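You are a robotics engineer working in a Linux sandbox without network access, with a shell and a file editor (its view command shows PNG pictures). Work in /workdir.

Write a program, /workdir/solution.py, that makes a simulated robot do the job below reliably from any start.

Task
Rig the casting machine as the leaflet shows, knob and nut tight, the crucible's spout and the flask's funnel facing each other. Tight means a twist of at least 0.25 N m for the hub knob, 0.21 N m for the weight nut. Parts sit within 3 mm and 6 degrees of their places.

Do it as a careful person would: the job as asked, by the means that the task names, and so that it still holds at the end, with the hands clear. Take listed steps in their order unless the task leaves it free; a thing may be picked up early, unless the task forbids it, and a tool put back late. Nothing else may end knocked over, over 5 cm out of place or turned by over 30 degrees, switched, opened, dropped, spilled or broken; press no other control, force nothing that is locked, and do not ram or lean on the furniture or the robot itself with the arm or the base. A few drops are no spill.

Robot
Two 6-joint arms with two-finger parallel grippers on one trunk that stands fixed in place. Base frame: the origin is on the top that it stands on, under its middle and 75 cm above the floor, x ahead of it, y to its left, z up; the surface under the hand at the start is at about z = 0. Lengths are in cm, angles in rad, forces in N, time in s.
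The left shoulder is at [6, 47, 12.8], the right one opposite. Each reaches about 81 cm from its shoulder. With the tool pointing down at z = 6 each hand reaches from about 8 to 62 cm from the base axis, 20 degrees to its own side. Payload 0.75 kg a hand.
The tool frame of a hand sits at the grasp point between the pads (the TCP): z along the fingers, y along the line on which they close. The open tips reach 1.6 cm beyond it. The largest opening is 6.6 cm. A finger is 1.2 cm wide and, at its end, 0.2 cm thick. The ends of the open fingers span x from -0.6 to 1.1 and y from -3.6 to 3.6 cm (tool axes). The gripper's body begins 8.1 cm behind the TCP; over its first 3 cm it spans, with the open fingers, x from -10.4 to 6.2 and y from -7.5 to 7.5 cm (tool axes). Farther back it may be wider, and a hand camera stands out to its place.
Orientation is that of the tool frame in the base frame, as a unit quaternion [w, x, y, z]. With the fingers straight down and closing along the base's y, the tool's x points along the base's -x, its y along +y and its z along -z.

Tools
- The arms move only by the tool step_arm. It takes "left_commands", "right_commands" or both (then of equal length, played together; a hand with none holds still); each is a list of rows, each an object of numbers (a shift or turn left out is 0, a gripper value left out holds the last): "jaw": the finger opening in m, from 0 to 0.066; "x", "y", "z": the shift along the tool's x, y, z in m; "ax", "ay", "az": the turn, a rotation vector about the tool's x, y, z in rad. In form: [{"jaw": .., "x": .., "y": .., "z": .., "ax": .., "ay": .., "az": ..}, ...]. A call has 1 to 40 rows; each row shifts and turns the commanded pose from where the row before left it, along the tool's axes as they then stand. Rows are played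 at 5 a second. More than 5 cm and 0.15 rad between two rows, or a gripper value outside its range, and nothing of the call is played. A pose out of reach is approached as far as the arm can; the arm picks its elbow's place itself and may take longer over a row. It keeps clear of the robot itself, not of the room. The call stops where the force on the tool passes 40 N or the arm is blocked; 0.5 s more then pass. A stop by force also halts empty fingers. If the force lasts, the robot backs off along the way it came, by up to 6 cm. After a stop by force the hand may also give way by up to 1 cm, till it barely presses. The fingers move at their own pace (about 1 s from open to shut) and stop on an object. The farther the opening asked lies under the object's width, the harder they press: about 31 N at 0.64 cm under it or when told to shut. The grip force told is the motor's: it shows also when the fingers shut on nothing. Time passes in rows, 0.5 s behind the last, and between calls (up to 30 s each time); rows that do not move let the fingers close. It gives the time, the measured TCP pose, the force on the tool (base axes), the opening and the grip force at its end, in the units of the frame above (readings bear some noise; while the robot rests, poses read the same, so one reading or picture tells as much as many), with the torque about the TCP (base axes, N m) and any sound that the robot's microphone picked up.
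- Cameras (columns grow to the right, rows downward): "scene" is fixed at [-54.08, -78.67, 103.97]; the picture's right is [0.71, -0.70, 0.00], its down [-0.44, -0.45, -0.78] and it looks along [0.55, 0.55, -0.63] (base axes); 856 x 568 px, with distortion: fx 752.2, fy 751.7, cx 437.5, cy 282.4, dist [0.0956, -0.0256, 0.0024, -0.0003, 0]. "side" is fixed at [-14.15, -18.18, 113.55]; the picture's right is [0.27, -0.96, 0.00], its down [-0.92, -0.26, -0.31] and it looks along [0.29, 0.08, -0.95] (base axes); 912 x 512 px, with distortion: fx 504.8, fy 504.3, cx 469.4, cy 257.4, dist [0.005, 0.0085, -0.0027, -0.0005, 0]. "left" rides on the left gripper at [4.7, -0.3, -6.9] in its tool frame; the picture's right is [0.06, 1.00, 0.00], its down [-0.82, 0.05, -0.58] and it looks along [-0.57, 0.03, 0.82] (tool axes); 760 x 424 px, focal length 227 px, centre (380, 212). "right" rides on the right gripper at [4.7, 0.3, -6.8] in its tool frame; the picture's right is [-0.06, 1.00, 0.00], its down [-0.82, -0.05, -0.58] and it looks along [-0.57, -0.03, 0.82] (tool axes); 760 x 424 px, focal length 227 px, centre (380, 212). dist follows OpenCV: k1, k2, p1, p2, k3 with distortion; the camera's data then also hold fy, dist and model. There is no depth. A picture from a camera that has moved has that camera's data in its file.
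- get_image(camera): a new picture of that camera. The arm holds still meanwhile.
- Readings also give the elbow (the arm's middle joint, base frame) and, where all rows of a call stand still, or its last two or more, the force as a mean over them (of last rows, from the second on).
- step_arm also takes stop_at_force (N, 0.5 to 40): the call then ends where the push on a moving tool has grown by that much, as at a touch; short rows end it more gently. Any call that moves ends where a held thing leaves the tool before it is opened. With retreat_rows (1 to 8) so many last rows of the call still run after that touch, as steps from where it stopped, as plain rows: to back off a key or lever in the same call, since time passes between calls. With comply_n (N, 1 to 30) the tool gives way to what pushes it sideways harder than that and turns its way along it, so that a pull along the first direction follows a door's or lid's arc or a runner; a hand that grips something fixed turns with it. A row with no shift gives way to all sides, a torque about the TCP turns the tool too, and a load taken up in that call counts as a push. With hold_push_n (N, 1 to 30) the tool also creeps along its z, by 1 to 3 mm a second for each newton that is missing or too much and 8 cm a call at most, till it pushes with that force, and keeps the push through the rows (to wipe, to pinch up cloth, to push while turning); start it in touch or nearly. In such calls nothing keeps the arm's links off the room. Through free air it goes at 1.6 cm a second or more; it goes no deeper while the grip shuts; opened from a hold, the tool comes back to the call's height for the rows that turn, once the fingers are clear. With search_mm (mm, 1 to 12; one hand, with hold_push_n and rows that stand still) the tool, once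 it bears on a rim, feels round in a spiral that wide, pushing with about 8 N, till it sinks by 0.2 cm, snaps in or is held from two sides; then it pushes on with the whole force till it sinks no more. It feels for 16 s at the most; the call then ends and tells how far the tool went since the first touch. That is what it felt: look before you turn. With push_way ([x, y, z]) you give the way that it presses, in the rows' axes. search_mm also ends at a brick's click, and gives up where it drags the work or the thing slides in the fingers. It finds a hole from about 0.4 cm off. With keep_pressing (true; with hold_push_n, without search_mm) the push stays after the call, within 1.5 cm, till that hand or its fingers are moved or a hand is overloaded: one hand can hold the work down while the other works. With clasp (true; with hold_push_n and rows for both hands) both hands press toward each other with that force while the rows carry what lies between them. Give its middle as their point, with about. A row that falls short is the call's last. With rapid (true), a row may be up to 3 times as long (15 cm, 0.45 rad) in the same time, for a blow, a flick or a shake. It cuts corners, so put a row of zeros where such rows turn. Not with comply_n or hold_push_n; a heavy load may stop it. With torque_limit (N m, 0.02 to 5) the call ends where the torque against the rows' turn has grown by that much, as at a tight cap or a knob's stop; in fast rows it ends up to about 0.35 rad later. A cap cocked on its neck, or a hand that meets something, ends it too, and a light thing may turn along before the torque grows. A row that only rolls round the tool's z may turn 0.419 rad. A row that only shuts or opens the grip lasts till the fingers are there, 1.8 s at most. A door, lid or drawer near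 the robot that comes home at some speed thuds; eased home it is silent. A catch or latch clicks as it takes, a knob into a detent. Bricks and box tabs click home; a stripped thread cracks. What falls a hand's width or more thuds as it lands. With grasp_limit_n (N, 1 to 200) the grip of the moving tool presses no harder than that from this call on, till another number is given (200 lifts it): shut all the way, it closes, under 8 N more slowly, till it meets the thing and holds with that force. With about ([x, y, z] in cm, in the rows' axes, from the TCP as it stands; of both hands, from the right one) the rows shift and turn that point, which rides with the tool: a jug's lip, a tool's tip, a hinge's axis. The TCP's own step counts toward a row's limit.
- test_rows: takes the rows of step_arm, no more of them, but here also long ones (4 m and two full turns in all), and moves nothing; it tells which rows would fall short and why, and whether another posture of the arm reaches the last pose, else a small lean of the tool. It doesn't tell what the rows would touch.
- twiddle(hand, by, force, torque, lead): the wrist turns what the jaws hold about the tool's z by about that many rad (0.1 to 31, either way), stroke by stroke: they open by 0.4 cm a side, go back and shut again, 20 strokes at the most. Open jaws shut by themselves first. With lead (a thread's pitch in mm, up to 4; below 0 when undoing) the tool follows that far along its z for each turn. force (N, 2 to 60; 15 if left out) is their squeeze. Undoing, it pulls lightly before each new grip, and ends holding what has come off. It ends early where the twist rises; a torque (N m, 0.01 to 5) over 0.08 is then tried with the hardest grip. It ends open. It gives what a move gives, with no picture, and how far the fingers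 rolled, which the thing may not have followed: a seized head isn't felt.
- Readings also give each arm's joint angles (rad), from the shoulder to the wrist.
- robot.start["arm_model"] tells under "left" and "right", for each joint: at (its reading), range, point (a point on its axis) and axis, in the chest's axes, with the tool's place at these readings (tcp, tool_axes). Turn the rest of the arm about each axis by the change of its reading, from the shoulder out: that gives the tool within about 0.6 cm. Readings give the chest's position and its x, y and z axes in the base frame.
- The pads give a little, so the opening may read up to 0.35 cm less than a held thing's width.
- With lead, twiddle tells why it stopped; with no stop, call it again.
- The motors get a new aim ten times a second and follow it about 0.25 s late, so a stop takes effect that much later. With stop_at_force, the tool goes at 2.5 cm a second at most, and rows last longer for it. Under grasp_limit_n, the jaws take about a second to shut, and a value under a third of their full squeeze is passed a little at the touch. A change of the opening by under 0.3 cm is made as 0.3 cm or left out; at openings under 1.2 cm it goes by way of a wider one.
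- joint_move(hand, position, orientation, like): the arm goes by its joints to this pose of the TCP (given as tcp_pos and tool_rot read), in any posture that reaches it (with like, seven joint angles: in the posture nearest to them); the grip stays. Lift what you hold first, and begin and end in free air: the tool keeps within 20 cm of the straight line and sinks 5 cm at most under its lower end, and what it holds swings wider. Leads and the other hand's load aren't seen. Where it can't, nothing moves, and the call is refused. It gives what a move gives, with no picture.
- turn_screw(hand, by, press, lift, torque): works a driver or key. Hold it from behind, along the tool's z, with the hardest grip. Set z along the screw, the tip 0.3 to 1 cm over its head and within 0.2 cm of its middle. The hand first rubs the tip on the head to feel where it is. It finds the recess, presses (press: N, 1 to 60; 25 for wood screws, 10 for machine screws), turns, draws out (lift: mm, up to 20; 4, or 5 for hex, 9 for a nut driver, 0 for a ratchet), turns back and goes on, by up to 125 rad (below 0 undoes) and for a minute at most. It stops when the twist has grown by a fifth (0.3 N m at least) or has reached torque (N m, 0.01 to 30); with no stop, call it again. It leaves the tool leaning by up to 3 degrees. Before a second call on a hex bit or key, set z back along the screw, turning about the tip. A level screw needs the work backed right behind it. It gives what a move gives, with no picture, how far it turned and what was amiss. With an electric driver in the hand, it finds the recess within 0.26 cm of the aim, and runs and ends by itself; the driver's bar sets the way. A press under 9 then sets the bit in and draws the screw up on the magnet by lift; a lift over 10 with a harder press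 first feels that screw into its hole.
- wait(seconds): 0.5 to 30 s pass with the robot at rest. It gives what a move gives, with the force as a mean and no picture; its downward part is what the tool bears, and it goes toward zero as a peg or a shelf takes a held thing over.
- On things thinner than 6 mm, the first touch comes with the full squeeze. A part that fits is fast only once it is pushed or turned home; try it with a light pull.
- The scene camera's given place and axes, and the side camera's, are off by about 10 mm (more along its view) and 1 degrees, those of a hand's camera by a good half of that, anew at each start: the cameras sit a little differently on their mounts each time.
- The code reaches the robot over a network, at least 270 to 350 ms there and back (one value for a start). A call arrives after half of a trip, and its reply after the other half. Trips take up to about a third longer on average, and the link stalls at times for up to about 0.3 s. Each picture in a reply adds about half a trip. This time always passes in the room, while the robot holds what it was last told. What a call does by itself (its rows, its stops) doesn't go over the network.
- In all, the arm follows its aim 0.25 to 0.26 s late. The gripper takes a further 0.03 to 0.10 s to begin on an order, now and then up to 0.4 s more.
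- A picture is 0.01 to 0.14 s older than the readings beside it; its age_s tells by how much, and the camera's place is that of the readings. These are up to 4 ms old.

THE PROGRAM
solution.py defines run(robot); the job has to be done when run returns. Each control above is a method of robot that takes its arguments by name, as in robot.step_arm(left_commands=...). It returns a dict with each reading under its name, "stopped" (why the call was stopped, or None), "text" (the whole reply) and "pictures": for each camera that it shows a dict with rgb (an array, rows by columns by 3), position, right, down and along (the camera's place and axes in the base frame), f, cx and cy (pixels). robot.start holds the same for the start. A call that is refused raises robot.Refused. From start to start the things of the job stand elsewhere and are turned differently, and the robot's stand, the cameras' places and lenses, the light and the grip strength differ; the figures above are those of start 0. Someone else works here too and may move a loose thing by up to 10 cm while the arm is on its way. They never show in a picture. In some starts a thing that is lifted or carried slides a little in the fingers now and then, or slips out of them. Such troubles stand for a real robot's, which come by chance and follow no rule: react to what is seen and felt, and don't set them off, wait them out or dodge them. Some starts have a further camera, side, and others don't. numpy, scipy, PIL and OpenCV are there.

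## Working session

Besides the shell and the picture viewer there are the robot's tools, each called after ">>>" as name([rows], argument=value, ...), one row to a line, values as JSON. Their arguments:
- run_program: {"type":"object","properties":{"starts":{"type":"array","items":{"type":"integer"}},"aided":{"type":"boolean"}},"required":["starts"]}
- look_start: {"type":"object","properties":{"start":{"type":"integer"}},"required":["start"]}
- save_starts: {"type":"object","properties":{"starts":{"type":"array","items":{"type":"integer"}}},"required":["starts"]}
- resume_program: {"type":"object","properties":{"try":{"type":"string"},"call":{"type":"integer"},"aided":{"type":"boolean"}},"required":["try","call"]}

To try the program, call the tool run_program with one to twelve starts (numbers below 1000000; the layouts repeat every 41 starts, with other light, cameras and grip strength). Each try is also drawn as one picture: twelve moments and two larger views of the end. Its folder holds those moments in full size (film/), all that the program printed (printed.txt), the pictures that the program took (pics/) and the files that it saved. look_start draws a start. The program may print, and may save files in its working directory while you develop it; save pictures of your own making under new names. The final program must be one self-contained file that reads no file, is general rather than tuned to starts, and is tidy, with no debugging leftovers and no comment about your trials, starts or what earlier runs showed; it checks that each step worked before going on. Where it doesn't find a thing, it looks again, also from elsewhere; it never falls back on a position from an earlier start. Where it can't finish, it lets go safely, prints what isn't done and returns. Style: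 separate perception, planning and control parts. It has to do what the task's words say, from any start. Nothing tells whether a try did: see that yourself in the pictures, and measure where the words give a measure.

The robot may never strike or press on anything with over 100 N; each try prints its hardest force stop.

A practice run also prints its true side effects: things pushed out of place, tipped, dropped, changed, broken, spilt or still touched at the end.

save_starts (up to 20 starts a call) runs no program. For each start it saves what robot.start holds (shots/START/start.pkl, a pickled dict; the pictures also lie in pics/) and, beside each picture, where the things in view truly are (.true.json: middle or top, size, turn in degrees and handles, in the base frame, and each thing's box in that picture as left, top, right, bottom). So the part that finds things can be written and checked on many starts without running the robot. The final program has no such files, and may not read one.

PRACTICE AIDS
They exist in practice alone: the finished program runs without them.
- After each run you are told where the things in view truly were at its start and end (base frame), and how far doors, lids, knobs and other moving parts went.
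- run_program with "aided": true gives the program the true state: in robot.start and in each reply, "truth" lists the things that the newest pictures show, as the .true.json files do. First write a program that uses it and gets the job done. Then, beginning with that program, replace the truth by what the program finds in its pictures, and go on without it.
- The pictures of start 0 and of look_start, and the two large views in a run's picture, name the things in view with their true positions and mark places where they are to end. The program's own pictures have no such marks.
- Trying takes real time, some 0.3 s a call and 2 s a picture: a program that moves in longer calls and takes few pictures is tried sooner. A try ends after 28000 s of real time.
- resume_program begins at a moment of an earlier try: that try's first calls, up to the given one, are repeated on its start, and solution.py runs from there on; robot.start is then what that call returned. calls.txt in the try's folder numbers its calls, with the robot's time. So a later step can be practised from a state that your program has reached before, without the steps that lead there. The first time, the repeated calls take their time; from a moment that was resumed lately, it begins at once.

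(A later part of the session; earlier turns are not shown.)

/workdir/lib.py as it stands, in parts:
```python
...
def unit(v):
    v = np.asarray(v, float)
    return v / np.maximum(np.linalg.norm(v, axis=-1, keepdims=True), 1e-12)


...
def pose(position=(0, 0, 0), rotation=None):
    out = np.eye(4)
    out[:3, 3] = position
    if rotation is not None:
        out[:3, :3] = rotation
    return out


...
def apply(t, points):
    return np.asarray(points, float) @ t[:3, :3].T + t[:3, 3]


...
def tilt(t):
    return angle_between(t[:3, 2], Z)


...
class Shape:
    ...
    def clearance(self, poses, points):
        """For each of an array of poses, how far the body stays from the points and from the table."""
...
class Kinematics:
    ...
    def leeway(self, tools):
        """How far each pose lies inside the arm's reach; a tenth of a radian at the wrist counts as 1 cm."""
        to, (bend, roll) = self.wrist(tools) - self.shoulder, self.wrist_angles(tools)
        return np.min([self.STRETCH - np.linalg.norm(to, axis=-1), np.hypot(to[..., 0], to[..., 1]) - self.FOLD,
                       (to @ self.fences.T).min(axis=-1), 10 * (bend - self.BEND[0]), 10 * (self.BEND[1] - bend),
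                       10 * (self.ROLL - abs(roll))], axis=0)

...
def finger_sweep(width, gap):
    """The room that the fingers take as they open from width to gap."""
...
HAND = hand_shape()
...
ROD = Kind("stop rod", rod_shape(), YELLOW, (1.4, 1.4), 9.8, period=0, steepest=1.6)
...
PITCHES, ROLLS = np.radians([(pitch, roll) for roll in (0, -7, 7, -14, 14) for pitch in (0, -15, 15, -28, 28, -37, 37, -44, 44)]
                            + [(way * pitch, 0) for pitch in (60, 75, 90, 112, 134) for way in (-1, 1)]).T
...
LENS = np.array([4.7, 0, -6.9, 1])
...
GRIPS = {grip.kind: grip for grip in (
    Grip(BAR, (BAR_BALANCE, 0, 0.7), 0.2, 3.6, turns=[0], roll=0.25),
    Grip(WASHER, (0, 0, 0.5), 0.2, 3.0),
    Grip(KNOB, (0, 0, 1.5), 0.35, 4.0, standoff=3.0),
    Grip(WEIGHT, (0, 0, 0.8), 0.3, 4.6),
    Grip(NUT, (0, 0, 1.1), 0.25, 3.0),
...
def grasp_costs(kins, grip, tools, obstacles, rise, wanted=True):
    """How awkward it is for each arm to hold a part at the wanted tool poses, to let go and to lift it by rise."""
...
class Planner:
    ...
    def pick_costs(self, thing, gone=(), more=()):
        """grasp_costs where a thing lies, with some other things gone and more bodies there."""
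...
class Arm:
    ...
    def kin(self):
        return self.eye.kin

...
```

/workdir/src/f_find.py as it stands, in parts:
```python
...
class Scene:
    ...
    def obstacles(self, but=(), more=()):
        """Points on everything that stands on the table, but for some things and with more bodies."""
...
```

```bash
cd /workdir; cat src/q_hand.py
```

```text
class Hand(Arm):
    """What one arm does with the parts.

    load is the thing that it holds, hold that thing's pose in the tool's frame, and aloft tells that nothing else bears it.
    """

    SWEEP = 2.65

    def __init__(self, robot, side):
        super().__init__(robot, side)
        self.scene, self.load, self.hold, self.hold_known, self.aloft = None, None, None, False, False
        self.sign, self.parked = (1 if side == "left" else -1), False

    def look(self):
        """Takes a shot, and finds in it how the load lies in the fingers."""
        shot = Shot(self.picture(), self.eye, self.q, round(self.gap, 1))
        if self.load:
            self.check_grip()
            holds = [self.hold] if self.hold_known else [self.hold, GRIPS[self.load.kind].squared(self.hold)]
            fit = fit_held(self.scene, self.load, shot, holds, self.hold_known)
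            if fit.support < 0.35:
                raise Trouble("the %s does not show in the fingers" % self.load.kind.name)
            self.hold, self.hold_known, self.load.pose = fit.pose, True, shot.tool @ fit.pose
            shot.blockers.append((self.load.shape, inverse(self.eye.mount) @ self.hold))
        self.scene.watch(shot)
        return shot

    def check_grip(self):
        if not -0.9 < self.gap - GRIPS[self.load.kind].width < 0.55:
            raise Trouble("the fingers do not hold the %s squarely" % self.load.kind.name)

    def grip(self, squeeze=200):
        if self.send([], 0.0, 2, grasp_limit_n=squeeze):
            raise Trouble("the %s fingers were held up" % self.side)

    def open(self, gap):
        self.send([], gap, 2)

    def travel(self, goal, gap=None):
        """Goes to a pose by a way that keeps clear of everything known."""
        load = (self.load.shape, self.hold) if self.load else None
        poses = route(self.kin, self.tool, goal, self.scene.obstacles([self.load]), max(self.gap, gap or 0), load)
        if poses is None:
            raise Trouble("the %s arm has no free way" % self.side)
        self.parked = False
        self.follow(self.joints_along(poses), gap)

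    def park(self):
        if not self.parked:
            self.travel(tool_pose([28, 45 * self.sign, 30], 0), self.OPEN)
            self.parked = True

    def withdraw(self, by):
        self.retreat(-self.tool[:3, 2], by, 1.2)

    def pick(self, thing, way, rise):
        """Looks at a thing twice on the way down to it, takes it and lifts it; tells whether it was there."""
        grip = GRIPS[thing.kind]

        def grasp(back=0.0):
            return backed(thing.pose @ grip.poses[way], back)

        self.travel(pulled_in(self.kin, grasp(grip.standoff + 5), grasp(grip.standoff)), grip.opening)
        if not fit_loose(self.scene, thing, self.look(), 0.8):
            return False
        self.approach(grasp(grip.standoff), grasp(grip.standoff + 1))
        if not fit_loose(self.scene, thing, self.look(), 0.3):
            return False
        free = self.force
        self.approach(grasp(), grasp(grip.standoff))
        D("at grasp", mmdeg(difference(self.tool, grasp())), state(self))
        if (inverse(self.tool) @ grasp())[2, 3] > 0.55 or np.linalg.norm(self.force - free) > 13:
            raise Trouble("the fingers do not get down to the %s" % thing.kind.name)
        self.load, self.hold, self.hold_known = thing, inverse(self.tool) @ thing.pose, False
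        self.hold[1, 3] -= apply(self.hold, grip.at)[1]
        self.grip(grip.squeeze)
        D("closed", state(self))
        self.check_grip()
        if rise:
            self.lift(rise)
        self.look()
        return True

    def lift(self, by):
        self.aloft = True
        self.retreat(Z, by, 0.7)

    def carry(self, where):
        """The tool's pose that has the load at where."""
        return where @ inverse(self.hold)

    def press(self, start, farthest, force=3.5):
        """Goes down from a pose, in short stages, until it meets a force."""
        free = self.force[2]
        for stage in np.array_split(np.arange(0.1, farthest + 0.1, 0.1), max(1, round(farthest / 0.35))):
            self.follow(self.joints_along([lifted(start, -gone) for gone in stage]), rest=3, touching=True)
            behind = stage[-1] - start[2, 3] + self.tool[2, 3]
            D("  press %.2f behind %.2f" % (stage[-1], behind), mmdeg(difference(self.tool, start)), state(self))
            if behind > 0.9 or behind > 0.15 and self.force[2] - free > force:
                return

    def steer(self, goal, force, guided=False):
        """Lowers the load to a point by the shoulder, in steps so small that no joint trembles; tells whether it met a force.

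        Unless something guides the load, the wrist keeps it over that point.
        """
        free, slack = self.force[2], (self.tool @ self.hold)[2, 3] - goal[2] + 0.8
        for count in range(60):
            tool, jacobian = self.kin.forward(self.q)
            lever = tool[:3, :3] @ self.hold[:3, 3]
            miss = (goal - tool[:3, 3] - lever) * [not guided, not guided, 1]
            D("  steer", np.round(10 * miss, 1), state(self))
            if miss[2] > -0.02 or self.force[2] - free > force or slack < 0:
                break
            if miss[2] < -0.55:
                self.trim()
            down = 0.1 * (np.linalg.norm(miss[:2]) < 0.04 + 0.001 * count or miss[2] > -0.3)
            change, slack = np.zeros(6), slack - down
            change[[1, 3, 4]] = np.linalg.solve((carried(lever) @ jacobian)[:3, [1, 3, 4]],
                                                np.r_[np.clip(0.6 * miss[:2], -0.08, 0.08), -down])
            self.push([self.aim + change / 2, self.aim + change])
        return miss[2] <= -0.02

    def let_go(self):
        grip, self.load.pose, self.load, self.aloft = GRIPS[self.load.kind], self.tool @ self.hold, None, False
        self.relax()
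        self.open(max(grip.opening, self.gap + 0.8))
        self.withdraw(grip.standoff + 1.5)

    def abandon(self):
        """Lowers the load onto whatever is under it, and lets go."""
        with contextlib.suppress(Trouble):
            self.press(self.tool, self.tool[2, 3])
        with contextlib.suppress(Trouble):
            self.let_go()

    def set_down(self, where):
        """Stands the load on the table."""
        self.travel(self.carry(lifted(where, 2.0)))
        with contextlib.suppress(Trouble):
            self.look()
        self.approach(self.carry(lifted(where, 0.8)), self.carry(lifted(where, 1.6)))
        self.press(self.tool, self.tool[2, 3] - self.carry(where)[2, 3] + 0.7, force=3.0)
        self.let_go()

    def sight(self, shaky=False):
        """Takes a shot and finds the machine in it."""
        shot = self.look()
        if not fit_machine(self.scene, shot, shaky):
            raise Trouble("the machine does not show")
        return shot

    def enter(self, step, target):
        """Brings the load over its place by eye, and lowers it until it is guided; target() gives that place."""
        def over(height):
            return lifted(target(), step.entry + height)

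        for height in (1.2, 0.65, 0.65, 0.65):
            goal = self.carry(over(height))
            self.approach(goal, self.kin.forward(self.dipped(self.kin.solve(goal, self.q), -0.7))[0])
            self.sight()
            miss = difference(over(0.6), self.load.pose) * [1, 1, 1, 1, 1, step.period > 0]
            D("hover", mmdeg(miss), state(self))
            if np.all(abs(miss) < [0.25, 0.25, 0.35, 0.015, 0.015, 0.015]):
                break
        if self.steer(over(-0.4)[:3, 3], 2.5):
            D("touched", mmdeg(difference(self.tool @ self.hold, over(0))), state(self))
            self.shake()
            self.steer(over(-0.4)[:3, 3], 1.5, guided=True)
        self.sight()
        D("entered", mmdeg(difference(self.load.pose, over(0))), state(self))
        return self.load.pose[2, 3] < over(-0.15)[2, 3] and angle_between(self.load.pose[:3, 2], target()[:3, 2]) < 0.1

    def wobble(self, place, lean, way):
        """Rocks the load round its axis while bearing down on it ever more, until it sinks."""
        free, depth = self.force[2], 0.0
        for phases in np.split(np.arange(1, 97) * np.pi / 12, 12):
            depths = depth + np.linspace(0, 0.08, 9)[1:] * (self.force[2] - free < 4.5)
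            poses = [self.carry(nudged(place, np.r_[0, 0, -down, lean * min(phase, 1) * np.array([np.cos(phase), way * np.sin(phase)]), 0]))
                     for phase, down in zip(phases, depths)]
            self.follow(self.joints_along(poses), rest=1, touching=True)
            depth = depths[-1]
            D("  wobble %.2f" % depth, mmdeg(difference(self.tool @ self.hold, place)), state(self))
            if place[2, 3] - (self.tool @ self.hold)[2, 3] > 0.25:
                return

    def seat(self, step, target):
        """Slides the load down to its place, rocking it where it sticks; a threaded one goes as far as its thread."""
        def upright():
            place = target() @ pose(rotation=turn(-step.nose * Y))
            return pose([*place[:2, 3], self.load.pose[2, 3]], place[:3, :3])

        if np.linalg.norm(difference(self.load.pose, upright())[3:]) > 0.05:
            self.move(self.carry(upright()), touching=True)
        for attempt in range(5):
            if attempt:
                self.wobble(upright(), step.rock * (0.9 + 0.1 * attempt), (-1) ** attempt)
                self.sight()
            self.press(self.carry(upright()), self.load.pose[2, 3] - target()[2, 3] + 0.7)
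            self.sight()
            D("lowered", mmdeg(difference(self.load.pose, target())), state(self))
            height, lean = self.load.pose[2, 3] - target()[2, 3], angle_between(self.load.pose[:3, 2], target()[:3, 2])
            if height < step.entry - 0.25 if step.twist else height < 0.25 and lean < step.skew:
                return
        raise Trouble("the %s sticks on its way down" % step.kind.name)

    def centre(self, play, target):
        """Moves the load within the play that it has at its place, by eye, until it is in the middle."""
        def off(where):
            return difference(inverse(target()) @ where, np.eye(4)) @ play / (play @ play)

        for _ in range(3):
            miss = off(self.load.pose)
            D("centre %.2f" % miss, mmdeg(difference(self.load.pose, target())), state(self))
            if abs(miss) < 0.1:
                return
            self.relax()
            start = self.tool @ self.hold
            for lead in np.arange(0.1, abs(miss) + 0.8, 0.1):
                where = target() @ nudged(inverse(target()) @ start, -np.sign(miss) * lead * play)
                self.follow(self.joints_along([self.carry(where)]), rest=3, touching=True)
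                D("  lead %.1f %.2f" % (lead, off(self.tool @ self.hold) - off(start)), state(self))
                if np.sign(miss) * (off(start) - off(self.tool @ self.hold)) > abs(miss) - 0.07:
                    break
            self.sight()

    def mount(self, step, target):
        """Brings the load to its place, or on down if it has entered already, and lets go of it there."""
        if self.aloft:
            over = self.carry(lifted(target() @ pose(-step.short * X), step.entry + 2.0))
            self.travel(pulled_in(self.kin, lifted(over, 1.0), over))
        self.sight()
        for _ in range(5):
            if not self.aloft or self.enter(step, target):
                break
            self.lift(target()[2, 3] + step.entry + 1.5 - self.load.pose[2, 3])
            self.sight()
        else:
            raise Trouble("the %s does not go onto its place" % step.kind.name)
        self.aloft = False
        self.seat(step, target)
        if step.play is not None:
            self.centre(step.play, target)
        if step.twist:
            self.screw(step, target)
        self.let_go()

    def rolling(self, axis, angle, pace, sink=0.0):
        """The postures in which the tool turns clockwise about a body's z axis, pace a row, and sinks along it."""
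        shares = np.linspace(0, 1, int(abs(angle) / pace) + 2)[1:]
        return self.joints_along([axis @ pose(-s * sink * Z, turn(-s * angle * Z)) @ inverse(axis) @ self.tool for s in shares])

    def regrip(self, step, target, roll):
        """Lets go of a threaded part, rolls the wrist back to an angle, and takes the part anew by eye."""
        part, grip, self.load = self.load, GRIPS[step.kind], None

        def grasp():
            place = lifted(target(), max(part.pose[2, 3] - target()[2, 3], 0.0)) @ grip.poses[0, 0]
            return target() @ pose(rotation=turn(heading(self.tool[:3, 0]) * Z - heading(place[:3, 0]) * Z)) @ inverse(target()) @ place

        self.open(grip.opening + 0.3)
        self.move(backed(grasp(), 0.3), step=0.5, rest=3)
        self.follow(self.rolling(target(), self.roll - roll, 0.12))
        shot = self.sight(shaky=True)
        if not fit_mounted(self.scene, part, [shot], lifted(target(), part.pose[2, 3] - target()[2, 3])):
            raise Trouble("the %s does not show on its thread" % step.kind.name)
        self.approach(grasp(), backed(grasp(), 0.6))
        D("regrip height %.2f" % (part.pose[2, 3] - target()[2, 3]), mmdeg(difference(self.tool, grasp())))
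        self.load, self.hold = part, inverse(self.tool) @ part.pose
        self.grip()
        self.check_grip()

    def twist(self, target, angle, pace, torque):
        """Turns a threaded part on by an angle; tells whether its torque grew by so much on the way."""
        postures = self.rolling(target(), angle, pace, THREAD * angle)
        stop = self.send(list(self.aims_for(postures)), rest=0, torque_limit=torque)
        D("twist", state(self), stop, mmdeg(difference(self.tool, self.kin.forward(postures[-1])[0])))
        if stop and "torque" not in stop:
            raise Trouble("the %s arm was held up (%s)" % (self.side, stop))
        return bool(stop)

    def screw(self, step, target):
        """Runs a threaded part down its thread stroke by stroke, and tightens it."""
        for _ in range(20):
            roll = self.roll
            met = self.twist(target, roll + self.SWEEP, 0.12, 0.12)
            self.load.pose = lifted(self.load.pose, -THREAD * (roll - self.roll))
            seated = met and self.load.pose[2, 3] - target()[2, 3] < 0.2
            self.regrip(step, target, np.clip(self.roll + 0.5, -1, 2.0) if seated else self.SWEEP)
            if seated:
                break
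        else:
            raise Trouble("the %s does not run down its thread" % step.kind.name)
        for margin in (0.1, 0.1, 0.07, 0.05, 0.03, 0.03):
            if self.twist(target, 0.6, 0.03, step.twist + margin):
                return
            self.regrip(step, target, np.clip(self.roll + 0.5, -1, 2.0))
        raise Trouble("the %s does not get tight" % step.kind.name)
```

```bash
cd /workdir; cat src/f_find.py
```

```text
SLIGHT, TOPPLED = [0.35], [0.7, 1.1, 1.57]
LOOSE, FLAT = np.array([1, 1, 1, 0.3, 0.3, 0.3]), np.array([1, 1, 1, 1e-3, 1e-3, 0.3])


class Plan:
    """A grid over the table top, onto which pictures are laid."""

    PITCH = 0.5
    LOW, HIGH = np.array([-10.0, -76.0]), np.array([74.0, 82.0])
    SPOTS = np.dstack(np.meshgrid(*map(np.arange, LOW, HIGH, (PITCH, PITCH)), indexing="ij"))
    FARTHEST = 55.0

    def __init__(self, shots, known):
        """What the known things cover in the shots is left out."""
        self.shots = shots
        self.colours = [shot.colours * ~shot.silhouette([thing.body for thing in known], 2) for shot in shots]

    @classmethod
    def cells(cls, points):
        cells = np.round((points[..., :2] - cls.LOW) / cls.PITCH).astype(int)
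        return tuple(np.moveaxis(np.clip(cells, 0, np.array(cls.SPOTS.shape[:2]) - 1), -1, 0))

    def layer(self, z):
        """The colour flags that each shot shows at each spot at the height z."""
        points = np.dstack([self.SPOTS, np.full(self.SPOTS.shape[:2], z)])
        return np.array([shot.look_up(colours, points) * (np.linalg.norm(points - shot.camera[:3, 3], axis=2) < self.FARTHEST)
                         for shot, colours in zip(self.shots, self.colours)])

    def share(self, colour, z):
        """The share of the shots that show the colour at each spot at the height z."""
        flags = self.layer(z)
        return (((flags & colour) > 0).sum(axis=0) / ((flags > 0).sum(axis=0) + 0.25)).astype(np.float32)

    def patches(self, kind, levels, count, within=True):
        """The places, with their turns, that look most like a patch of this kind's colour and size at one of the levels."""
        length, width = kind.patch
        yaws = np.arange(0, np.pi, 0.04) if length > 2 * width else [0.0]
        offsets = lattice((length / 2 + 2, length / 2 + 2, 0), self.PITCH)
        shares, responses = [self.share(kind.colour, z) for z in levels], []
        for yaw in yaws:
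            along, across = np.abs(offsets @ turn(yaw * Z))[:, :2].T
            outside = np.hypot(np.maximum(along - (length - width) / 2, 0), across) - width / 2
            core, rim = outside < 0.1, (outside > 0.6) & (outside < 2)
            kernel = (core / core.sum() - 0.8 * rim / rim.sum()).reshape(int(len(offsets) ** 0.5), -1).T
            responses += [cv2.filter2D(share, -1, kernel) for share in shares]
        response, best = np.max(responses, axis=0) * within, np.argmax(responses, axis=0)
        for _ in range(count):
            peak = np.unravel_index(np.argmax(response), response.shape)
            if response[peak] < 0.12:
                return
            yield np.r_[self.SPOTS[peak], levels[best[peak] % len(levels)]], yaws[best[peak] // len(levels)]
            response[np.linalg.norm(self.SPOTS - self.SPOTS[peak], axis=2) < max(0.4 * length, 2.5)] = 0


def attitudes(kind, yaw, tilts):
    """Rotations in which a thing may lie, leaning by each of the tilts."""
    if kind is BAR:
        return [turn((yaw + end) * Z) @ turn(way * lean * X) for end in (0, np.pi) for lean in tilts for way in {1, -1 if lean else 1}]
    yaws = np.arange(0, kind.period - 0.01, np.pi / 12) if kind.period else [0.0]
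    leans = [lean * np.array([np.cos(a), np.sin(a), 0]) for lean in tilts
             for a in np.linspace(0, 2 * np.pi, max(1, round((48 if kind is ROD else 13) * np.sin(lean))), endpoint=False)]
    return [turn(lean) @ turn(yaw * Z) for lean in leans for yaw in yaws]


def cover(shots, kind, where, others):
    """The share of a thing's visible surface that has its colour."""
    skin = kind.shape.skin[kind.shape.skin[:, 2] > 7.7] if kind is ROD else kind.shape.skin
    middle = skin.mean(axis=0)
    points = apply(where, middle + 0.85 * (skin[::len(skin) // 150 + 1] - middle))
    flags = np.concatenate([shot.look_up(shot.colours, points[~shot.hidden(points, others)]) for shot in shots])
    return ((flags & kind.colour) > 0).sum() / max((flags > 0).sum(), 10)


def best_views(shots, point, count):
    """The shots that show a point from nearest by."""
    around = point + lattice(1.5, (1.5, 1.5, 3))
    merits = [(shot.look_up(shot.colours, around) > 0).mean() / np.linalg.norm(shot.camera[:3, 3] - point) for shot in shots]
    return [shots[i] for i in np.argsort(merits)[::-1][:count] if merits[i] > 0.006]


def examine(shots, kind, spot, yaw, tilts, others=()):
    """Fits a thing of this kind to what shows at a spot; gives the likeliest Fit."""
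    shape, large = kind.shape, kind.patch[0] > 10
    shots, rise = best_views(shots, spot, 8 if large else 5), 0.76 if spot[2] == kind.level else 1.51
    shifts = (lattice((4, 1.2, rise), (0.4, 0.2, 0.25), turn(yaw * Z)) if kind is BAR else
              lattice((3.6, 3.6, rise), (0.3, 0.3, 1.5)) if large else lattice((1.4, 1.4, rise), (0.2, 0.2, 0.3)))
    trials = []
    for rotation in attitudes(kind, yaw, tilts):
        x, y, z = spot - rotation @ kind.core
        trials.append(slide(shots[:3], shape, pose([x, y, max(0.6 - shape.lowest(rotation), z - 1.2)], rotation), shifts, others))
    fits = [Fit(pose(spot))]
    for guess, _ in sorted(trials, key=lambda trial: -trial[1])[:5]:
        if large:
            guess = fit_edges(shots, shape, guess, [1, 1, 2, 0.2, 0.2, 0.2], others, (14, 10, 6, 4)).pose
        if kind is BAR:
            guess = slide(shots, shape, guess, lattice((6, 0.3, 0.3), 0.15, guess[:3, :3]), others)[0]
        fits.append(fit_edges(shots, shape, guess, LOOSE, others, (5, 3, 2)))
    return settle(shots, kind, max(fits, key=lambda fit: fit.support), others)


def find_turn(shots, kind, where, others):
    """A thing's pose, turned about its axis to where its telltale shows best, if it has one."""
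    if not kind.telltale:
        return where
    feature, count = kind.telltale
    guesses = [where @ pose(rotation=turn(angle * Z)) for angle in np.arange(count) * kind.period / count]
    sigma = [1e-3] * 5 + [0.1 if count > 2 else 1e-3]
    fits = [fit_edges(shots, feature, guess, sigma, [*others, (kind.shape, guess)], (4, 2)) for guess in guesses]
    D("  turn", [round(evidence(f)) for f in fits])
    return max(fits, key=lambda fit: evidence(fit) + 3 * (fit is fits[0])).pose


def settle(shots, kind, fit, others):
    """The fit with its colour judged, or one that has the thing lie flat if that is about as good."""
    where = fit.pose
    if kind is FLASK:
        where = fit.pose = pose(where[:3, 3], turn(swing(where[:3, 2], Z - where[2, 0] * where[:3, 0])) @ where[:3, :3])
    if fit.count and tilt(where) < 0.5 and kind is not BASE:
        top = pose([0, 0, kind.shape.hulls[0][:, 2].max() * (kind is not FLASK)])
        guess = nudged(where @ top, np.r_[0, 0, 0, swing(where[:3, 2], Z)]) @ inverse(top)
        flat = fit_edges(shots, kind.shape, guess, FLAT, others, (4, 3, 2))
        fit = flat if flat.support > fit.support - 0.05 else fit
    if fit.support > 0.5:
        fit.pose = find_turn(shots[:3], kind, fit.pose, others)
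    fit.cover = cover(shots, kind, fit.pose, others) if fit.count else 0.0
    return fit


def plausibility(kind, fit):
    """A fit's support, less some for lying upside down or sunk into the table."""
    floor = fit.pose[2, 3] + kind.shape.lowest(fit.pose[:3, :3])
    return fit.support - 0.04 * (tilt(fit.pose) > 2) - 0.4 * max(-0.2 - floor, 0)


def opened(mask, *size):
    return cv2.morphologyEx(mask.astype(np.uint8), cv2.MORPH_OPEN, np.ones(size)) > 0


def grown(mask, *size):
    return cv2.dilate(mask.astype(np.uint8), np.ones(size)) > 0


def clutter(shots, known, top):
    """How high the things stand, at each spot of the plan, that are neither the base nor a part.

    What a shot shows bare table through is free, and so is what lies over a broad wooden board.
    Whatever stands up from such a board may be thin and tall, and whatever stands wide across
    the far side is a leaflet that leans back.
    """
    plan = Plan(shots, known)
    wooden = ~grown(~grown(plan.share(WOOD, 1.0) > 0.4, 11, 11), 11, 11)
    boards = grown(opened(wooden, 15, 15), 5, 5)
    for i, colours in enumerate(plan.colours):
        bare, low = (~grown((colours & flags) == 0, 4, 4) for flags in (BARE, BARE | WOOD))
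        plan.colours[i] = (colours & SEEN) * ((colours & BARE) == 0) + BARE * bare + WOOD * low

    def filled(z, free):
        flags = np.bitwise_or.reduce(plan.layer(z))
        return ((flags & SEEN) > 0) & ((flags & free) == 0)

    taken = np.zeros_like(top)
    for thing in known:
        taken[Plan.cells(apply(thing.pose, thing.shape.skin))] = True
    taken = grown(taken, 3, 3)
    foot = (opened(filled(0.4, BARE) & ~taken, 3, 3) | filled(0.8, BARE) & wooden) & (top | (Plan.SPOTS[..., 0] > 0))
    heights, stack = np.where(foot | opened(wooden, 15, 15), 1.0, 0.0), foot & ~taken
    for z in np.arange(1.6, 18, 0.8):
        stack = opened(foot & grown(stack, 3, 3) & np.where(boards | (z > 2.5), filled(z, WOOD), filled(z, BARE)), 3, 3)
        heights[stack] = z + 0.4
    heights[opened((heights > 3.5) & boards, 3, 3)] = 17
    cards = grown(opened(filled(1.6, WOOD) & (Plan.SPOTS[..., 0] > 30), 9, 49), 9, 5) & foot
    return np.where(cards, np.minimum(CARD_SLOPE * Plan.PITCH * np.cumsum(cards, axis=0), CARD_HEIGHT), heights)


class Scene:
    """What is known of the room: the base, the parts, and whatever else stands on the table."""

    def __init__(self, eyes):
        self.eyes, self.things, self.base, self.mounted = eyes, [], None, {}
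        self.top = np.ones(Plan.SPOTS.shape[:2], bool)
        self.heights, self.unseen = np.zeros(self.top.shape), np.zeros_like(self.top)
        self.survey, self.surveyed, self.glimpses = [], [], collections.defaultdict(list)

    def all_of(self, kind):
        return [thing for thing in self.things if thing.kind is kind]

    def loose(self, kind=None):
        return [thing for thing in self.things[1:] if kind in (None, thing.kind) and thing not in self.mounted.values()]

    def bodies(self, but=(), near=None):
        return [thing.body for thing in self.things if thing not in but
                and (near is None or np.linalg.norm(thing.middle - near) < thing.shape.ball[1] + 8)]

    def missing(self):
        return [kind for kind in PARTS if len(self.all_of(kind)) < kind.count]

    def obstacles(self, but=(), more=()):
        """Points on everything that stands on the table, but for some things and with more bodies."""
        beside = cv2.erode(self.heights, np.ones((3, 3)))
        points = [np.c_[Plan.SPOTS[self.heights > 0], self.heights[self.heights > 0]]]
        for z in np.arange(0.5, CARD_HEIGHT, 1.0):
            side = (self.heights > z) & (beside < z)
            points.append(np.c_[Plan.SPOTS[side], np.full(side.sum(), z)])
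        points += [apply(where, shape.skin) for shape, where in self.bodies(but) + list(more)]
        return cKDTree(np.vstack(points))

    def find_base(self, shots):
        """Finds the base in each shot by itself, and learns the arms' errors from that; gives the shots that show it."""
        fits = {}
        for shot in shots:
            for spot, yaw in Plan([shot], []).patches(BASE, [2.0], 2):
                fit = examine([shot], BASE, spot, yaw, [0])
                if fit.support > 0.5 and fit.cover > 0.4 and fit.count > 200:
                    fits[shot] = fit
                    break
        agreeing = [[shot for shot in fits if np.all(abs(difference(fits[shot].pose, fit.pose)) < [7, 7, 7, 0.25, 0.25, 0.25])]
                    for fit in fits.values()]
        showing = max(agreeing, key=len, default=[])
        if showing:
            first = fits[showing[0]].pose
            self.base = Thing(BASE, pose(first[:3, 3] * [1, 1, 0], turn(heading(first[:3, 0]) * Z)))
            self.base.sigma = np.array([9, 9, 0.01, 1e-3, 1e-3, 1])
            self.things = [self.base]
            for shot in showing:
                shot.camera = self.base.pose @ inverse(fits[shot].pose) @ shot.camera
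            adjust(showing, self.things, self.eyes, (2, 2))
            for shot in set(shots) - set(showing):
                shot.camera = shot.eye.camera(shot.q)
        return showing

    def find_top(self, shots):
        """Finds how far the table top goes."""
        bare = cv2.morphologyEx((Plan(shots, []).share(BARE, 0) > 0.5).astype(np.uint8), cv2.MORPH_OPEN, np.ones((7, 7)))
        _, labels, stats, _ = cv2.connectedComponentsWithStats(bare)
        wide = bare * (stats[labels, cv2.CC_STAT_AREA] * Plan.PITCH ** 2 > 150).astype(np.uint8)
        self.top = cv2.fillConvexPoly(np.zeros_like(bare), cv2.convexHull(cv2.findNonZero(wide)), 1) > 0

    def find_clutter(self, found):
        """Maps what else the survey's shots show on the table, now that more things are found.

        The room under a raised casting arm counts as taken until it is seen.
        """
        self.surveyed += map(copy.copy, found)
        self.heights = np.where(self.unseen, self.heights, clutter(self.survey, self.surveyed, self.top))
        for bar in (thing for thing in found if thing.kind is BAR):
            under = apply(bar.pose, lattice((16, 2.6, 0), 0.25) + 1.8 * X)
            under = under[under[:, 2] > self.heights[Plan.cells(under)] + 0.3]
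            self.heights[Plan.cells(under)], self.unseen[Plan.cells(under)] = np.minimum(under[:, 2], 1.2), True

    def leads(self):
        """The places of small things that are not known as parts."""
        _, _, stats, middles = cv2.connectedComponentsWithStats(((self.heights > 0) & self.top).astype(np.uint8))
        areas = stats[:, cv2.CC_STAT_AREA] * Plan.PITCH ** 2
        return np.pad(Plan.LOW + Plan.PITCH * middles[(areas > 3) & (areas < 50), ::-1], ((0, 0), (0, 1)), constant_values=3)

    def watch(self, shot):
        """Frees the spots not seen so far at which a shot shows the bare table."""
        if self.unseen.any():
            spots = np.pad(Plan.SPOTS[self.unseen], ((0, 0), (0, 1)), constant_values=0.3)
            spots = spots[shot.look_up(~grown((shot.colours & BARE) == 0, 6, 6), spots)]
            self.heights[Plan.cells(spots)], self.unseen[Plan.cells(spots)] = 0, False

    def find_parts(self, shots, kinds, likely, unlikely, within=True, levels=(), hunches=()):
        """Adds the things of these kinds that the shots show, and gives them; notes those that they only seem to show.

        Each is sought at the hunches (place, turn), and on the table or at the levels. It is tried
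        upright and at the likely tilts; at the unlikely ones only where that fails.
        """
        before = len(self.things)
        for kind in kinds:
            doubtful, wanted = [], kind.count - len(self.all_of(kind))
            plan = Plan(shots, [thing for thing in self.things if not levels or thing.kind.colour == kind.colour])
            for spot, yaw in itertools.chain(hunches, plan.patches(kind, [kind.level, *levels], wanted + 5, self.top & within)):
                fit = examine(shots, kind, spot, yaw, [0, *SLIGHT] if kind is BAR else [0], self.bodies(near=spot))
                if fit.support > 0.62 and self.credible(kind, fit):
                    fit = self.leaning(shots, kind, fit, spot, [lean for lean in likely if lean > 3 or not kind.period])
                    self.things.append(Thing(kind, fit.pose))
                elif fit.cover > 0.5 or levels or max(likely) > 3:
                    doubtful.append((fit, spot, 0 if levels else -fit.support * fit.cover))
                if len(self.all_of(kind)) == kind.count:
                    break
            for fit, spot, _ in sorted(doubtful, key=lambda doubt: doubt[2])[:wanted + 1 + len(hunches)]:
                if len(self.all_of(kind)) < kind.count:
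                    fit = self.leaning(shots, kind, fit, spot, likely + unlikely)
                    if self.credible(kind, fit):
                        self.things.append(Thing(kind, fit.pose))
            if len(self.all_of(kind)) == kind.count:
                self.glimpses[kind].clear()
        return self.things[before:]

    def refine(self, shots):
        """Fits the things, the cameras and the arms' errors to all the shots together."""
        adjust(shots, self.things, self.eyes, (6, 4, 3))
        for i, thing in enumerate(self.things):
            if thing is not self.base:
                views, others = best_views(shots, thing.core, 6), self.bodies(but=[thing])
                fit = fit_edges(views, thing.shape, thing.pose, LOOSE, others, (3, 2))
                self.things[i] = Thing(thing.kind, settle(views, thing.kind, fit, others).pose)
        adjust(shots, self.things, self.eyes, (2, 2))

    def leaning(self, shots, kind, fit, spot, tilts):
        """The better of a fit and one that has the thing lean by one of the tilts; both are noted as glimpses."""
        tilts = [lean for lean in tilts if lean < kind.steepest]
        other = examine(shots, kind, spot, 0, tilts, self.bodies(near=spot)) if tilts else fit
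        self.glimpses[kind] += [(seen.support * seen.cover, apply(seen.pose, kind.core)) for seen in (fit, other)]
        return other if plausibility(kind, other) > plausibility(kind, fit) + 0.02 and self.credible(kind, other) else fit

    def credible(self, kind, fit):
        taken = any(np.linalg.norm(thing.core - apply(fit.pose, kind.core)) < 1.5 for thing in self.things)
        floor = fit.pose[2, 3] + kind.shape.lowest(fit.pose[:3, :3])
        shown = fit.support > 0.55 and fit.count > 90 or fit.support > 0.46 and fit.count > 400 and fit.cover > 0.8
        return (shown and fit.cover > 0.55 and -0.6 < floor < 14 and not taken
                and (floor < 2.5 or self.obstacles().query(apply(fit.pose, kind.shape.skin))[0].min() < 1.0))
```

```bash
cd /workdir; cat src/c_models.py | sed -n 1,209p; cat src/e_scene.py
```

```text
# ======================================================================================
# What the things look like
#
# Each body's origin is the middle of its underside. The machine's x axis runs from the
# spindle toward the flask, and every part's x axis lies that way once it is mounted.
# ======================================================================================

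HUB_TOP, SPINDLE_TOP = 6.2, 9.6
SOCKET, SOCKET_TOP = np.array([5.19, -3.65]), 3.55
BAR_THICKNESS, BAR_BALANCE, DRIVE_PIN = 1.2, 3.0, -2.5
STUD, STUD_TOP = -11.5, 6.8
CARRIAGE_AT, CRADLE_AT, PLATE_AT, PIN_SPREAD = 7.2, 14.2, 17.3, 1.4
PIN_HOLES = [pose([x, 0, 0]) for x in (-PIN_SPREAD, PIN_SPREAD)]
CARD_SLOPE, CARD_HEIGHT = 3.0, 27.0
FLASK_END, PAD = 2.745, 0.35
THREAD = 0.15 / (2 * np.pi)
ALONG_X = turn(Y * np.pi / 2)


def base_shape():
    s = Shape(0.2)
    s.lathe([(7.6, 0), (7.6, 0.58)], rims=(0, 1))
    s.lathe([(5.04, 0.58), (4.86, 4.0), (4.5, 4.7), (3.8, 5.0)], limbs=(0,))
    s.lathe([(3.18, 5.0), (3.18, HUB_TOP - 0.13), (3.05, HUB_TOP)], rims=(1,))
    s.lathe([(0.49, HUB_TOP), (0.49, SPINDLE_TOP - 0.1), (0.39, SPINDLE_TOP)], rims=(2,), limbs=(0,))
    s.lathe([(0.27, HUB_TOP), (0.27, 7.0)], pose([DRIVE_PIN, 0, 0]), rims=(0,), limbs=(0,))
    socket = pose([*SOCKET, 0])
    s.lathe([(0.9, 0.58), (0.9, SOCKET_TOP)], socket, rims=(1,), limbs=(0,), hollows=[s.bore(0.475, 1, SOCKET_TOP, socket)])
    s.circle(0.475, SOCKET_TOP, socket)
    for angle in np.radians([-90, -135, 135, 45]):
        s.circle(0.42, 0.78, pose([6.5 * np.cos(angle), 6.5 * np.sin(angle), 0]))
    return s


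def bar_shape():
    s, t, drive = Shape(0.2), BAR_THICKNESS, pose([DRIVE_PIN, 0, 0])
    _, top = s.block((-14.2, -1.81, 0), (PLATE_AT + 0.5, 1.81, t), [s.bore(0.51, 0, t), s.bore(0.31, 0, t, drive)])
    for i in (0, 2, 3):
        s.line(top[i], top[(i + 1) % 4])
    s.circle(0.51, t)
    s.circle(0.31, t, drive)
    bottom, top = s.block((PLATE_AT - 0.03, -2.68, t), (PLATE_AT + 0.48, 2.68, 7.37))
    s.loop(top)
    for a, b in zip(bottom, top):
        s.line(a, b)
    s.lathe([(0.39, t), (0.39, STUD_TOP - 0.08), (0.31, STUD_TOP)], pose([STUD, 0, 0]), rims=(0, 2), limbs=(0,))
    for x in np.add.outer([CARRIAGE_AT, CRADLE_AT], [-PIN_SPREAD, PIN_SPREAD]).flat:
        s.lathe([(0.285, t), (0.285, t + 0.8)], pose([x, 0, 0]), rims=(0,), limbs=(0,))
    return s


def ring_shape(profile, hole, rims, limbs=(0,), boss=None):
    s, height = Shape(), profile[-1][1]
    s.lathe(profile, rims=rims, limbs=limbs, hollows=[s.bore(hole, 0, height)])
    s.circle(hole, height)
    if boss:
        s.lathe([(boss, 0), (boss, profile[0][1])], rims=(0,), limbs=(0,), hollows=[s.bore(hole, 0, height)])
    return s


def washer_shape():
    return ring_shape([(1.49, 0), (1.49, 0.78), (1.47, 0.8)], 0.57, rims=(2,), limbs=())


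def weight_shape():
    return ring_shape([(2.28, 0.05), (2.28, 1.3), (2.24, 1.38)], 0.49, rims=(0, 2))


def knob_shape():
    return ring_shape([(2.0, 0.85), (2.0, 2.05), (1.86, 2.2)], 0.68, rims=(0, 1, 2), boss=1.15)


def nut_shape():
    return ring_shape([(1.48, 0.52), (1.48, 1.55), (1.45, 1.6)], 0.44, rims=(0, 2), boss=0.88)


def with_pin_holes(s):
    for hole in PIN_HOLES:
        s.circle(0.35, 0.9, hole)
    return s


def carriage_shape():
    s = with_pin_holes(Shape())
    s.box_edges(*s.block((-2.4, -2.4, 0), (2.4, 2.4, 0.9), [s.bore(0.35, 0, 0.9, hole) for hole in PIN_HOLES]))
    s.lathe([(2.22, 0.9), (2.22, 1.77), (2.19, 1.8)], rims=(1,), limbs=(0,), hollows=[s.bore(1.8, 0.9, 1.8)])
    s.circle(1.8, 1.8)
    return s


def cradle_shape():
    s = with_pin_holes(Shape())
    s.block((-2.4, -2.6, 0), (2.4, 2.6, 0.9), [s.bore(0.35, 0, 0.9, hole) for hole in PIN_HOLES])
    section = np.array([(-2.6, 0), (-2.6, 2.7), (-0.82, 0.9), (0.82, 0.9), (2.6, 2.7), (2.6, 0)])
    for way in (-1, 1):
        s.solid(np.array([(x, way * y, z) for x in (-2.4, 2.4) for y, z in ((0.82, 0.9), (2.6, 0.9), (2.6, 2.7))]))
    s.box_edges(np.c_[np.full(6, -2.4), section], np.c_[np.full(6, 2.4), section])
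    return s


def flask_shape():
    s = Shape()
    s.lathe([(2.49, -FLASK_END), (2.49, FLASK_END)], pose(rotation=ALONG_X), rims=(0, 1), limbs=(0,))
    return s


def with_spout(s):
    s.lathe([(0.69, 2.3), (0.69, 3.82)], pose([0, 0, 2.82], ALONG_X), rims=(1,), limbs=(0,))
    return s


def crucible_shape():
    s = Shape()
    well = [s.turned([(1.28, 0.68), (2.04, 3.71)], outer=True)]
    s.lathe([(1.57, 0), (1.9, 2.5)], rims=(0,), limbs=(0,), hollows=well)
    s.lathe([(1.9, 2.5), (2.43, 3.67), (2.35, 3.7)], rims=(1,), hollows=well)
    s.circle(2.03, 3.7)
    s.circle(1.28, 0.68)
    return with_spout(s)


def rod_shape():
    s = Shape()
    s.lathe([(0.7, 7.7), (0.7, 9.82), (0.55, 10)], rims=(0, 1), limbs=(0,))
    s.lathe([(0.4, 0.1), (0.4, 7.7)], rims=(0,), limbs=(0,))
    s.lathe([(0.3, 0), (0.4, 0.1)])
    return s


def finger_edges(gap):
    """The fingers' sharp outline, in the tool's frame."""
    s = Shape()
    for way in (-1, 1):
        front, back, outer, heel, shin = ([x, way * (gap / 2 + y), z] for x, y, z in (
            (0.865, 0, 1.6), (-0.105, 0, 1.6), (0.865, 0.13, 1.6), (-2.66, 0.72, -5.4), (1.78, 2.225, -3.0)))
        s.line(front, back)
        s.line(back, heel)
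        s.line(outer, shin)
    return s


@functools.lru_cache(maxsize=8)
def finger_solids(gap):
    """The fingers, a little enlarged, as far as they block the hand camera's view."""
    blade = [(0.95, -0.06, 1.68), (-0.19, -0.06, 1.68), (0.95, 0.2, 1.68), (-0.19, 0.2, 1.68),
             (-2.76, 0.62, -5.4), (2.3, 0.5, -5.4), (2.4, 3.4, -5.4), (-2.76, 3.4, -5.4)]
    root = [(x, y, z) for y in (0.55, 3.4) for x, z in ((0.4, -3), (1.9, -3.2), (2.5, -3.8), (2.8, -4.6), (2.8, -9),
                                                        (-2.8, -9), (-2.8, -5.5))]
    s = Shape()
    for way in (-1, 1):
        for corners in (blade, root):
            s.solid((np.array(corners) + [0, gap / 2, 0]) * [1, way, 1])
    return s


def finger_sweep(width, gap):
    """The room that the fingers take as they open from width to gap."""
    s = Shape()
    for way in (-1, 1):
        s.solid(np.array([(x, way * y, z) for back, front, thick, z in ((-0.15, 0.92, 0.2, 1.6), (-1.85, 1.9, 2.3, -3))
                          for x in (back, front) for y in (width / 2, gap / 2 + thick)]))
        s.block((-3.3, way * (width / 2), -8), (2.7, way * (gap / 2 + 2.5), -3))
    return s


def hand_shape():
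    """The gripper behind its fingers: rail, camera, the bracket opposite to it, and wrist."""
    s = Shape()
    s.block((-3, -7.5, -11), (2.8, 7.5, -7.9))
    s.block((2, -1.3, -10), (6.5, 1.3, -6.8))
    s.solid(np.array([(x, y, z) for x, z in ((-2, -7.9), (-10.6, -9.8), (-10.6, -16), (-2, -16)) for y in (-3, 3)]))
    s.block((-3.5, -3.5, -24), (3.5, 3.5, -11))
    return s


HAND = hand_shape()
SEEN, BARE, WOOD, RED, GREEN, BLUE, YELLOW, GREY, PALE, DARK = 1 << np.arange(10, dtype=np.uint16)


class Kind:
    """A sort of thing.

    colour is the flag that most of it shows, patch the length and width that it covers at the height
    level when it stands on the table, period the turn about its z after which it looks the same, and
    steepest the tilt up to which it is sought. If only a small feature tells how it is turned, telltale
    is that feature's shape and the number of turns at which to try it.
    """

    def __init__(self, name, shape, colour, patch, level, period=2 * np.pi, steepest=4.0, count=1, telltale=None):
        self.name, self.shape, self.colour, self.patch, self.level = name, shape, colour, patch, level
        self.period, self.steepest, self.count, self.telltale = period, steepest, count, telltale
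        self.core = shape.hulls[0].mean(axis=0)


BASE = Kind("base", base_shape(), GREEN, (13, 13), 0.6)
BAR = Kind("casting arm", bar_shape(), GREY, (30, 3.5), 1.5, steepest=0)
WASHER = Kind("washer", washer_shape(), PALE, (2.6, 2.6), 1.2, period=0, steepest=1.6)
KNOB = Kind("hub knob", knob_shape(), DARK, (3.6, 3.6), 2.0, period=0)
WEIGHT = Kind("weight", weight_shape(), RED, (4, 4), 1.4, period=0, steepest=1.6, count=3)
NUT = Kind("weight nut", nut_shape(), YELLOW, (2.6, 2.6), 1.6, period=0)
CARRIAGE = Kind("carriage", carriage_shape(), BLUE, (4.6, 4.6), 1.2, period=np.pi, telltale=(with_pin_holes(Shape()), 2))
CRADLE = Kind("cradle", cradle_shape(), DARK, (4.8, 4.8), 1.4, period=np.pi)
FLASK = Kind("flask", flask_shape(), GREY, (5, 5), 2.8, period=np.pi, steepest=1.6)
CRUCIBLE = Kind("crucible", crucible_shape(), GREY, (4.2, 4.2), 3.0, telltale=(with_spout(Shape()), 24))
ROD = Kind("stop rod", rod_shape(), YELLOW, (1.4, 1.4), 9.8, period=0, steepest=1.6)
PARTS = BAR, WEIGHT, CARRIAGE, ROD, NUT, CRUCIBLE, CRADLE, KNOB, FLASK, WASHER


class Thing:
    """One body in the room: its pose, and what is expected of that pose."""

    def __init__(self, kind, where):
        self.kind, self.shape, self.pose = kind, kind.shape, where
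        lean = 0.3 if tilt(where) > 0.005 else 0.005
        self.ends_known = kind is not FLASK
        self.expected, self.sigma = where, np.array([3, 3, 3, lean, lean, 0.3])

    @property
    def body(self):
        return self.shape, self.pose

    @property
    def core(self):
        return apply(self.pose, self.kind.core)

    @property
    def middle(self):
        return apply(self.pose, self.shape.ball[0])

    def may_show_in(self, view):
        depth, radius = view.depth(self.middle), self.shape.ball[1]
        return (depth > -radius / 2 and np.linalg.norm(self.middle - view.camera[:3, 3]) < 45 + radius
                and view.inside(view.pixel(self.middle), -view.f * radius / max(depth, 1)))

    def expect(self, *sigma):
        self.expected, self.sigma = self.pose, np.array(sigma, float)

    def prior(self):
        return self.sigma, difference(self.expected, self.pose)

    def nudge(self, change):
        self.pose = nudged(self.pose, change)
```

```bash
cd /workdir; cat > /tmp/q.txt <<'E'
print(rod.pose.round(2), tilt(rod.pose))
grip=GRIPS[ROD]
tools=rod.pose@grip.poses
picks=planner.pick_costs(rod)
print("by lean", [(int(np.degrees(PITCHES[i])), round(float(picks[:,i].min()),1)) for i in list(range(9))+list(range(45,55))])
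for i in (7,8,45,46):
    t=tools[i]
    k=np.argmin(t[:,2,2])
    tips = np.array([(x, way * grip.opening / 2, 1.6, 1) for x in (-0.15, 0.9) for way in (-1, 1)])
    print(i, np.degrees(PITCHES[i]), k, t[k,2,2], t[k,:3,3], (t[k]@tips.T)[2], [kin.leeway(t[k]) for kin in planner.kins], grip.costs[i,k])
    ob=scene.obstacles([rod])
    print('   gc', grasp_costs(planner.kins, grip, t, ob, 3.0)[:,k], HAND.clearance(t[k:k+1],ob), finger_sweep(grip.width,grip.opening).clearance(t[k:k+1],ob), 'outlook', unit((t[k]@LENS)[:3]-apply(rod.pose,grip.at))[2])
E
./ask a < /tmp/q.txt
```

```text
[[ 0.06  0.02 -1.   29.22]
 [-0.26  0.97  0.01  8.75]
 [ 0.96  0.26  0.07  0.21]
 [ 0.    0.    0.    1.  ]] 1.503062195194199
by lean [(0, 1004.5), (-14, 1003.1), (14, 1009.8), (-28, 1002.1), (28, 1009.6), (-37, 1001.5), (37, 1006.7), (-44, 1001.1), (44, 1004.5), (-59, 1000.4), (59, 1000.4), (-75, 6.9), (75, 6.9), (-90, 0.2), (90, 0.3), (-112, 1.0), (112, 29.0), (-134, 35.1), (134, 63.0)]
7 -44.0 13 -0.7417487739104899 [19.2   8.81  1.24] [-0.05 -0.04  0.65  0.66] [np.float64(-9.738968073650415), np.float64(-12.5583552987269)] 0.0
   gc [1001.08 1001.08] [0.45] [-0.05] outlook 0.9749601367373446
8 44.0 1 -0.7417487739104899 [19.72  8.81  1.71] [ 0.63  0.62 -0.08 -0.08] [np.float64(-9.237289014927391), np.float64(-12.049551707577407)] 0.0
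   gc [1001.08 1001.08] [0.45] [-0.1] outlook 0.31911410312710164
45 -59.99999999999999 13 -0.8978766021505185 [19.2   8.81  1.76] [0.25 0.26 0.72 0.72] [np.float64(-5.296523388023702), np.float64(-8.0564454191792)] 0.0
   gc [1000.42 1000.42] [0.94] [0.25] outlook 0.9993118768800673
46 59.99999999999999 1 -0.8978766021505186 [19.82  8.81  2.07] [0.7  0.69 0.24 0.23] [np.float64(-4.688746988761177), np.float64(-7.441799906311104)] 0.0
   gc [1000.42 1000.42] [2.94] [0.22] outlook 0.582736692504784
```

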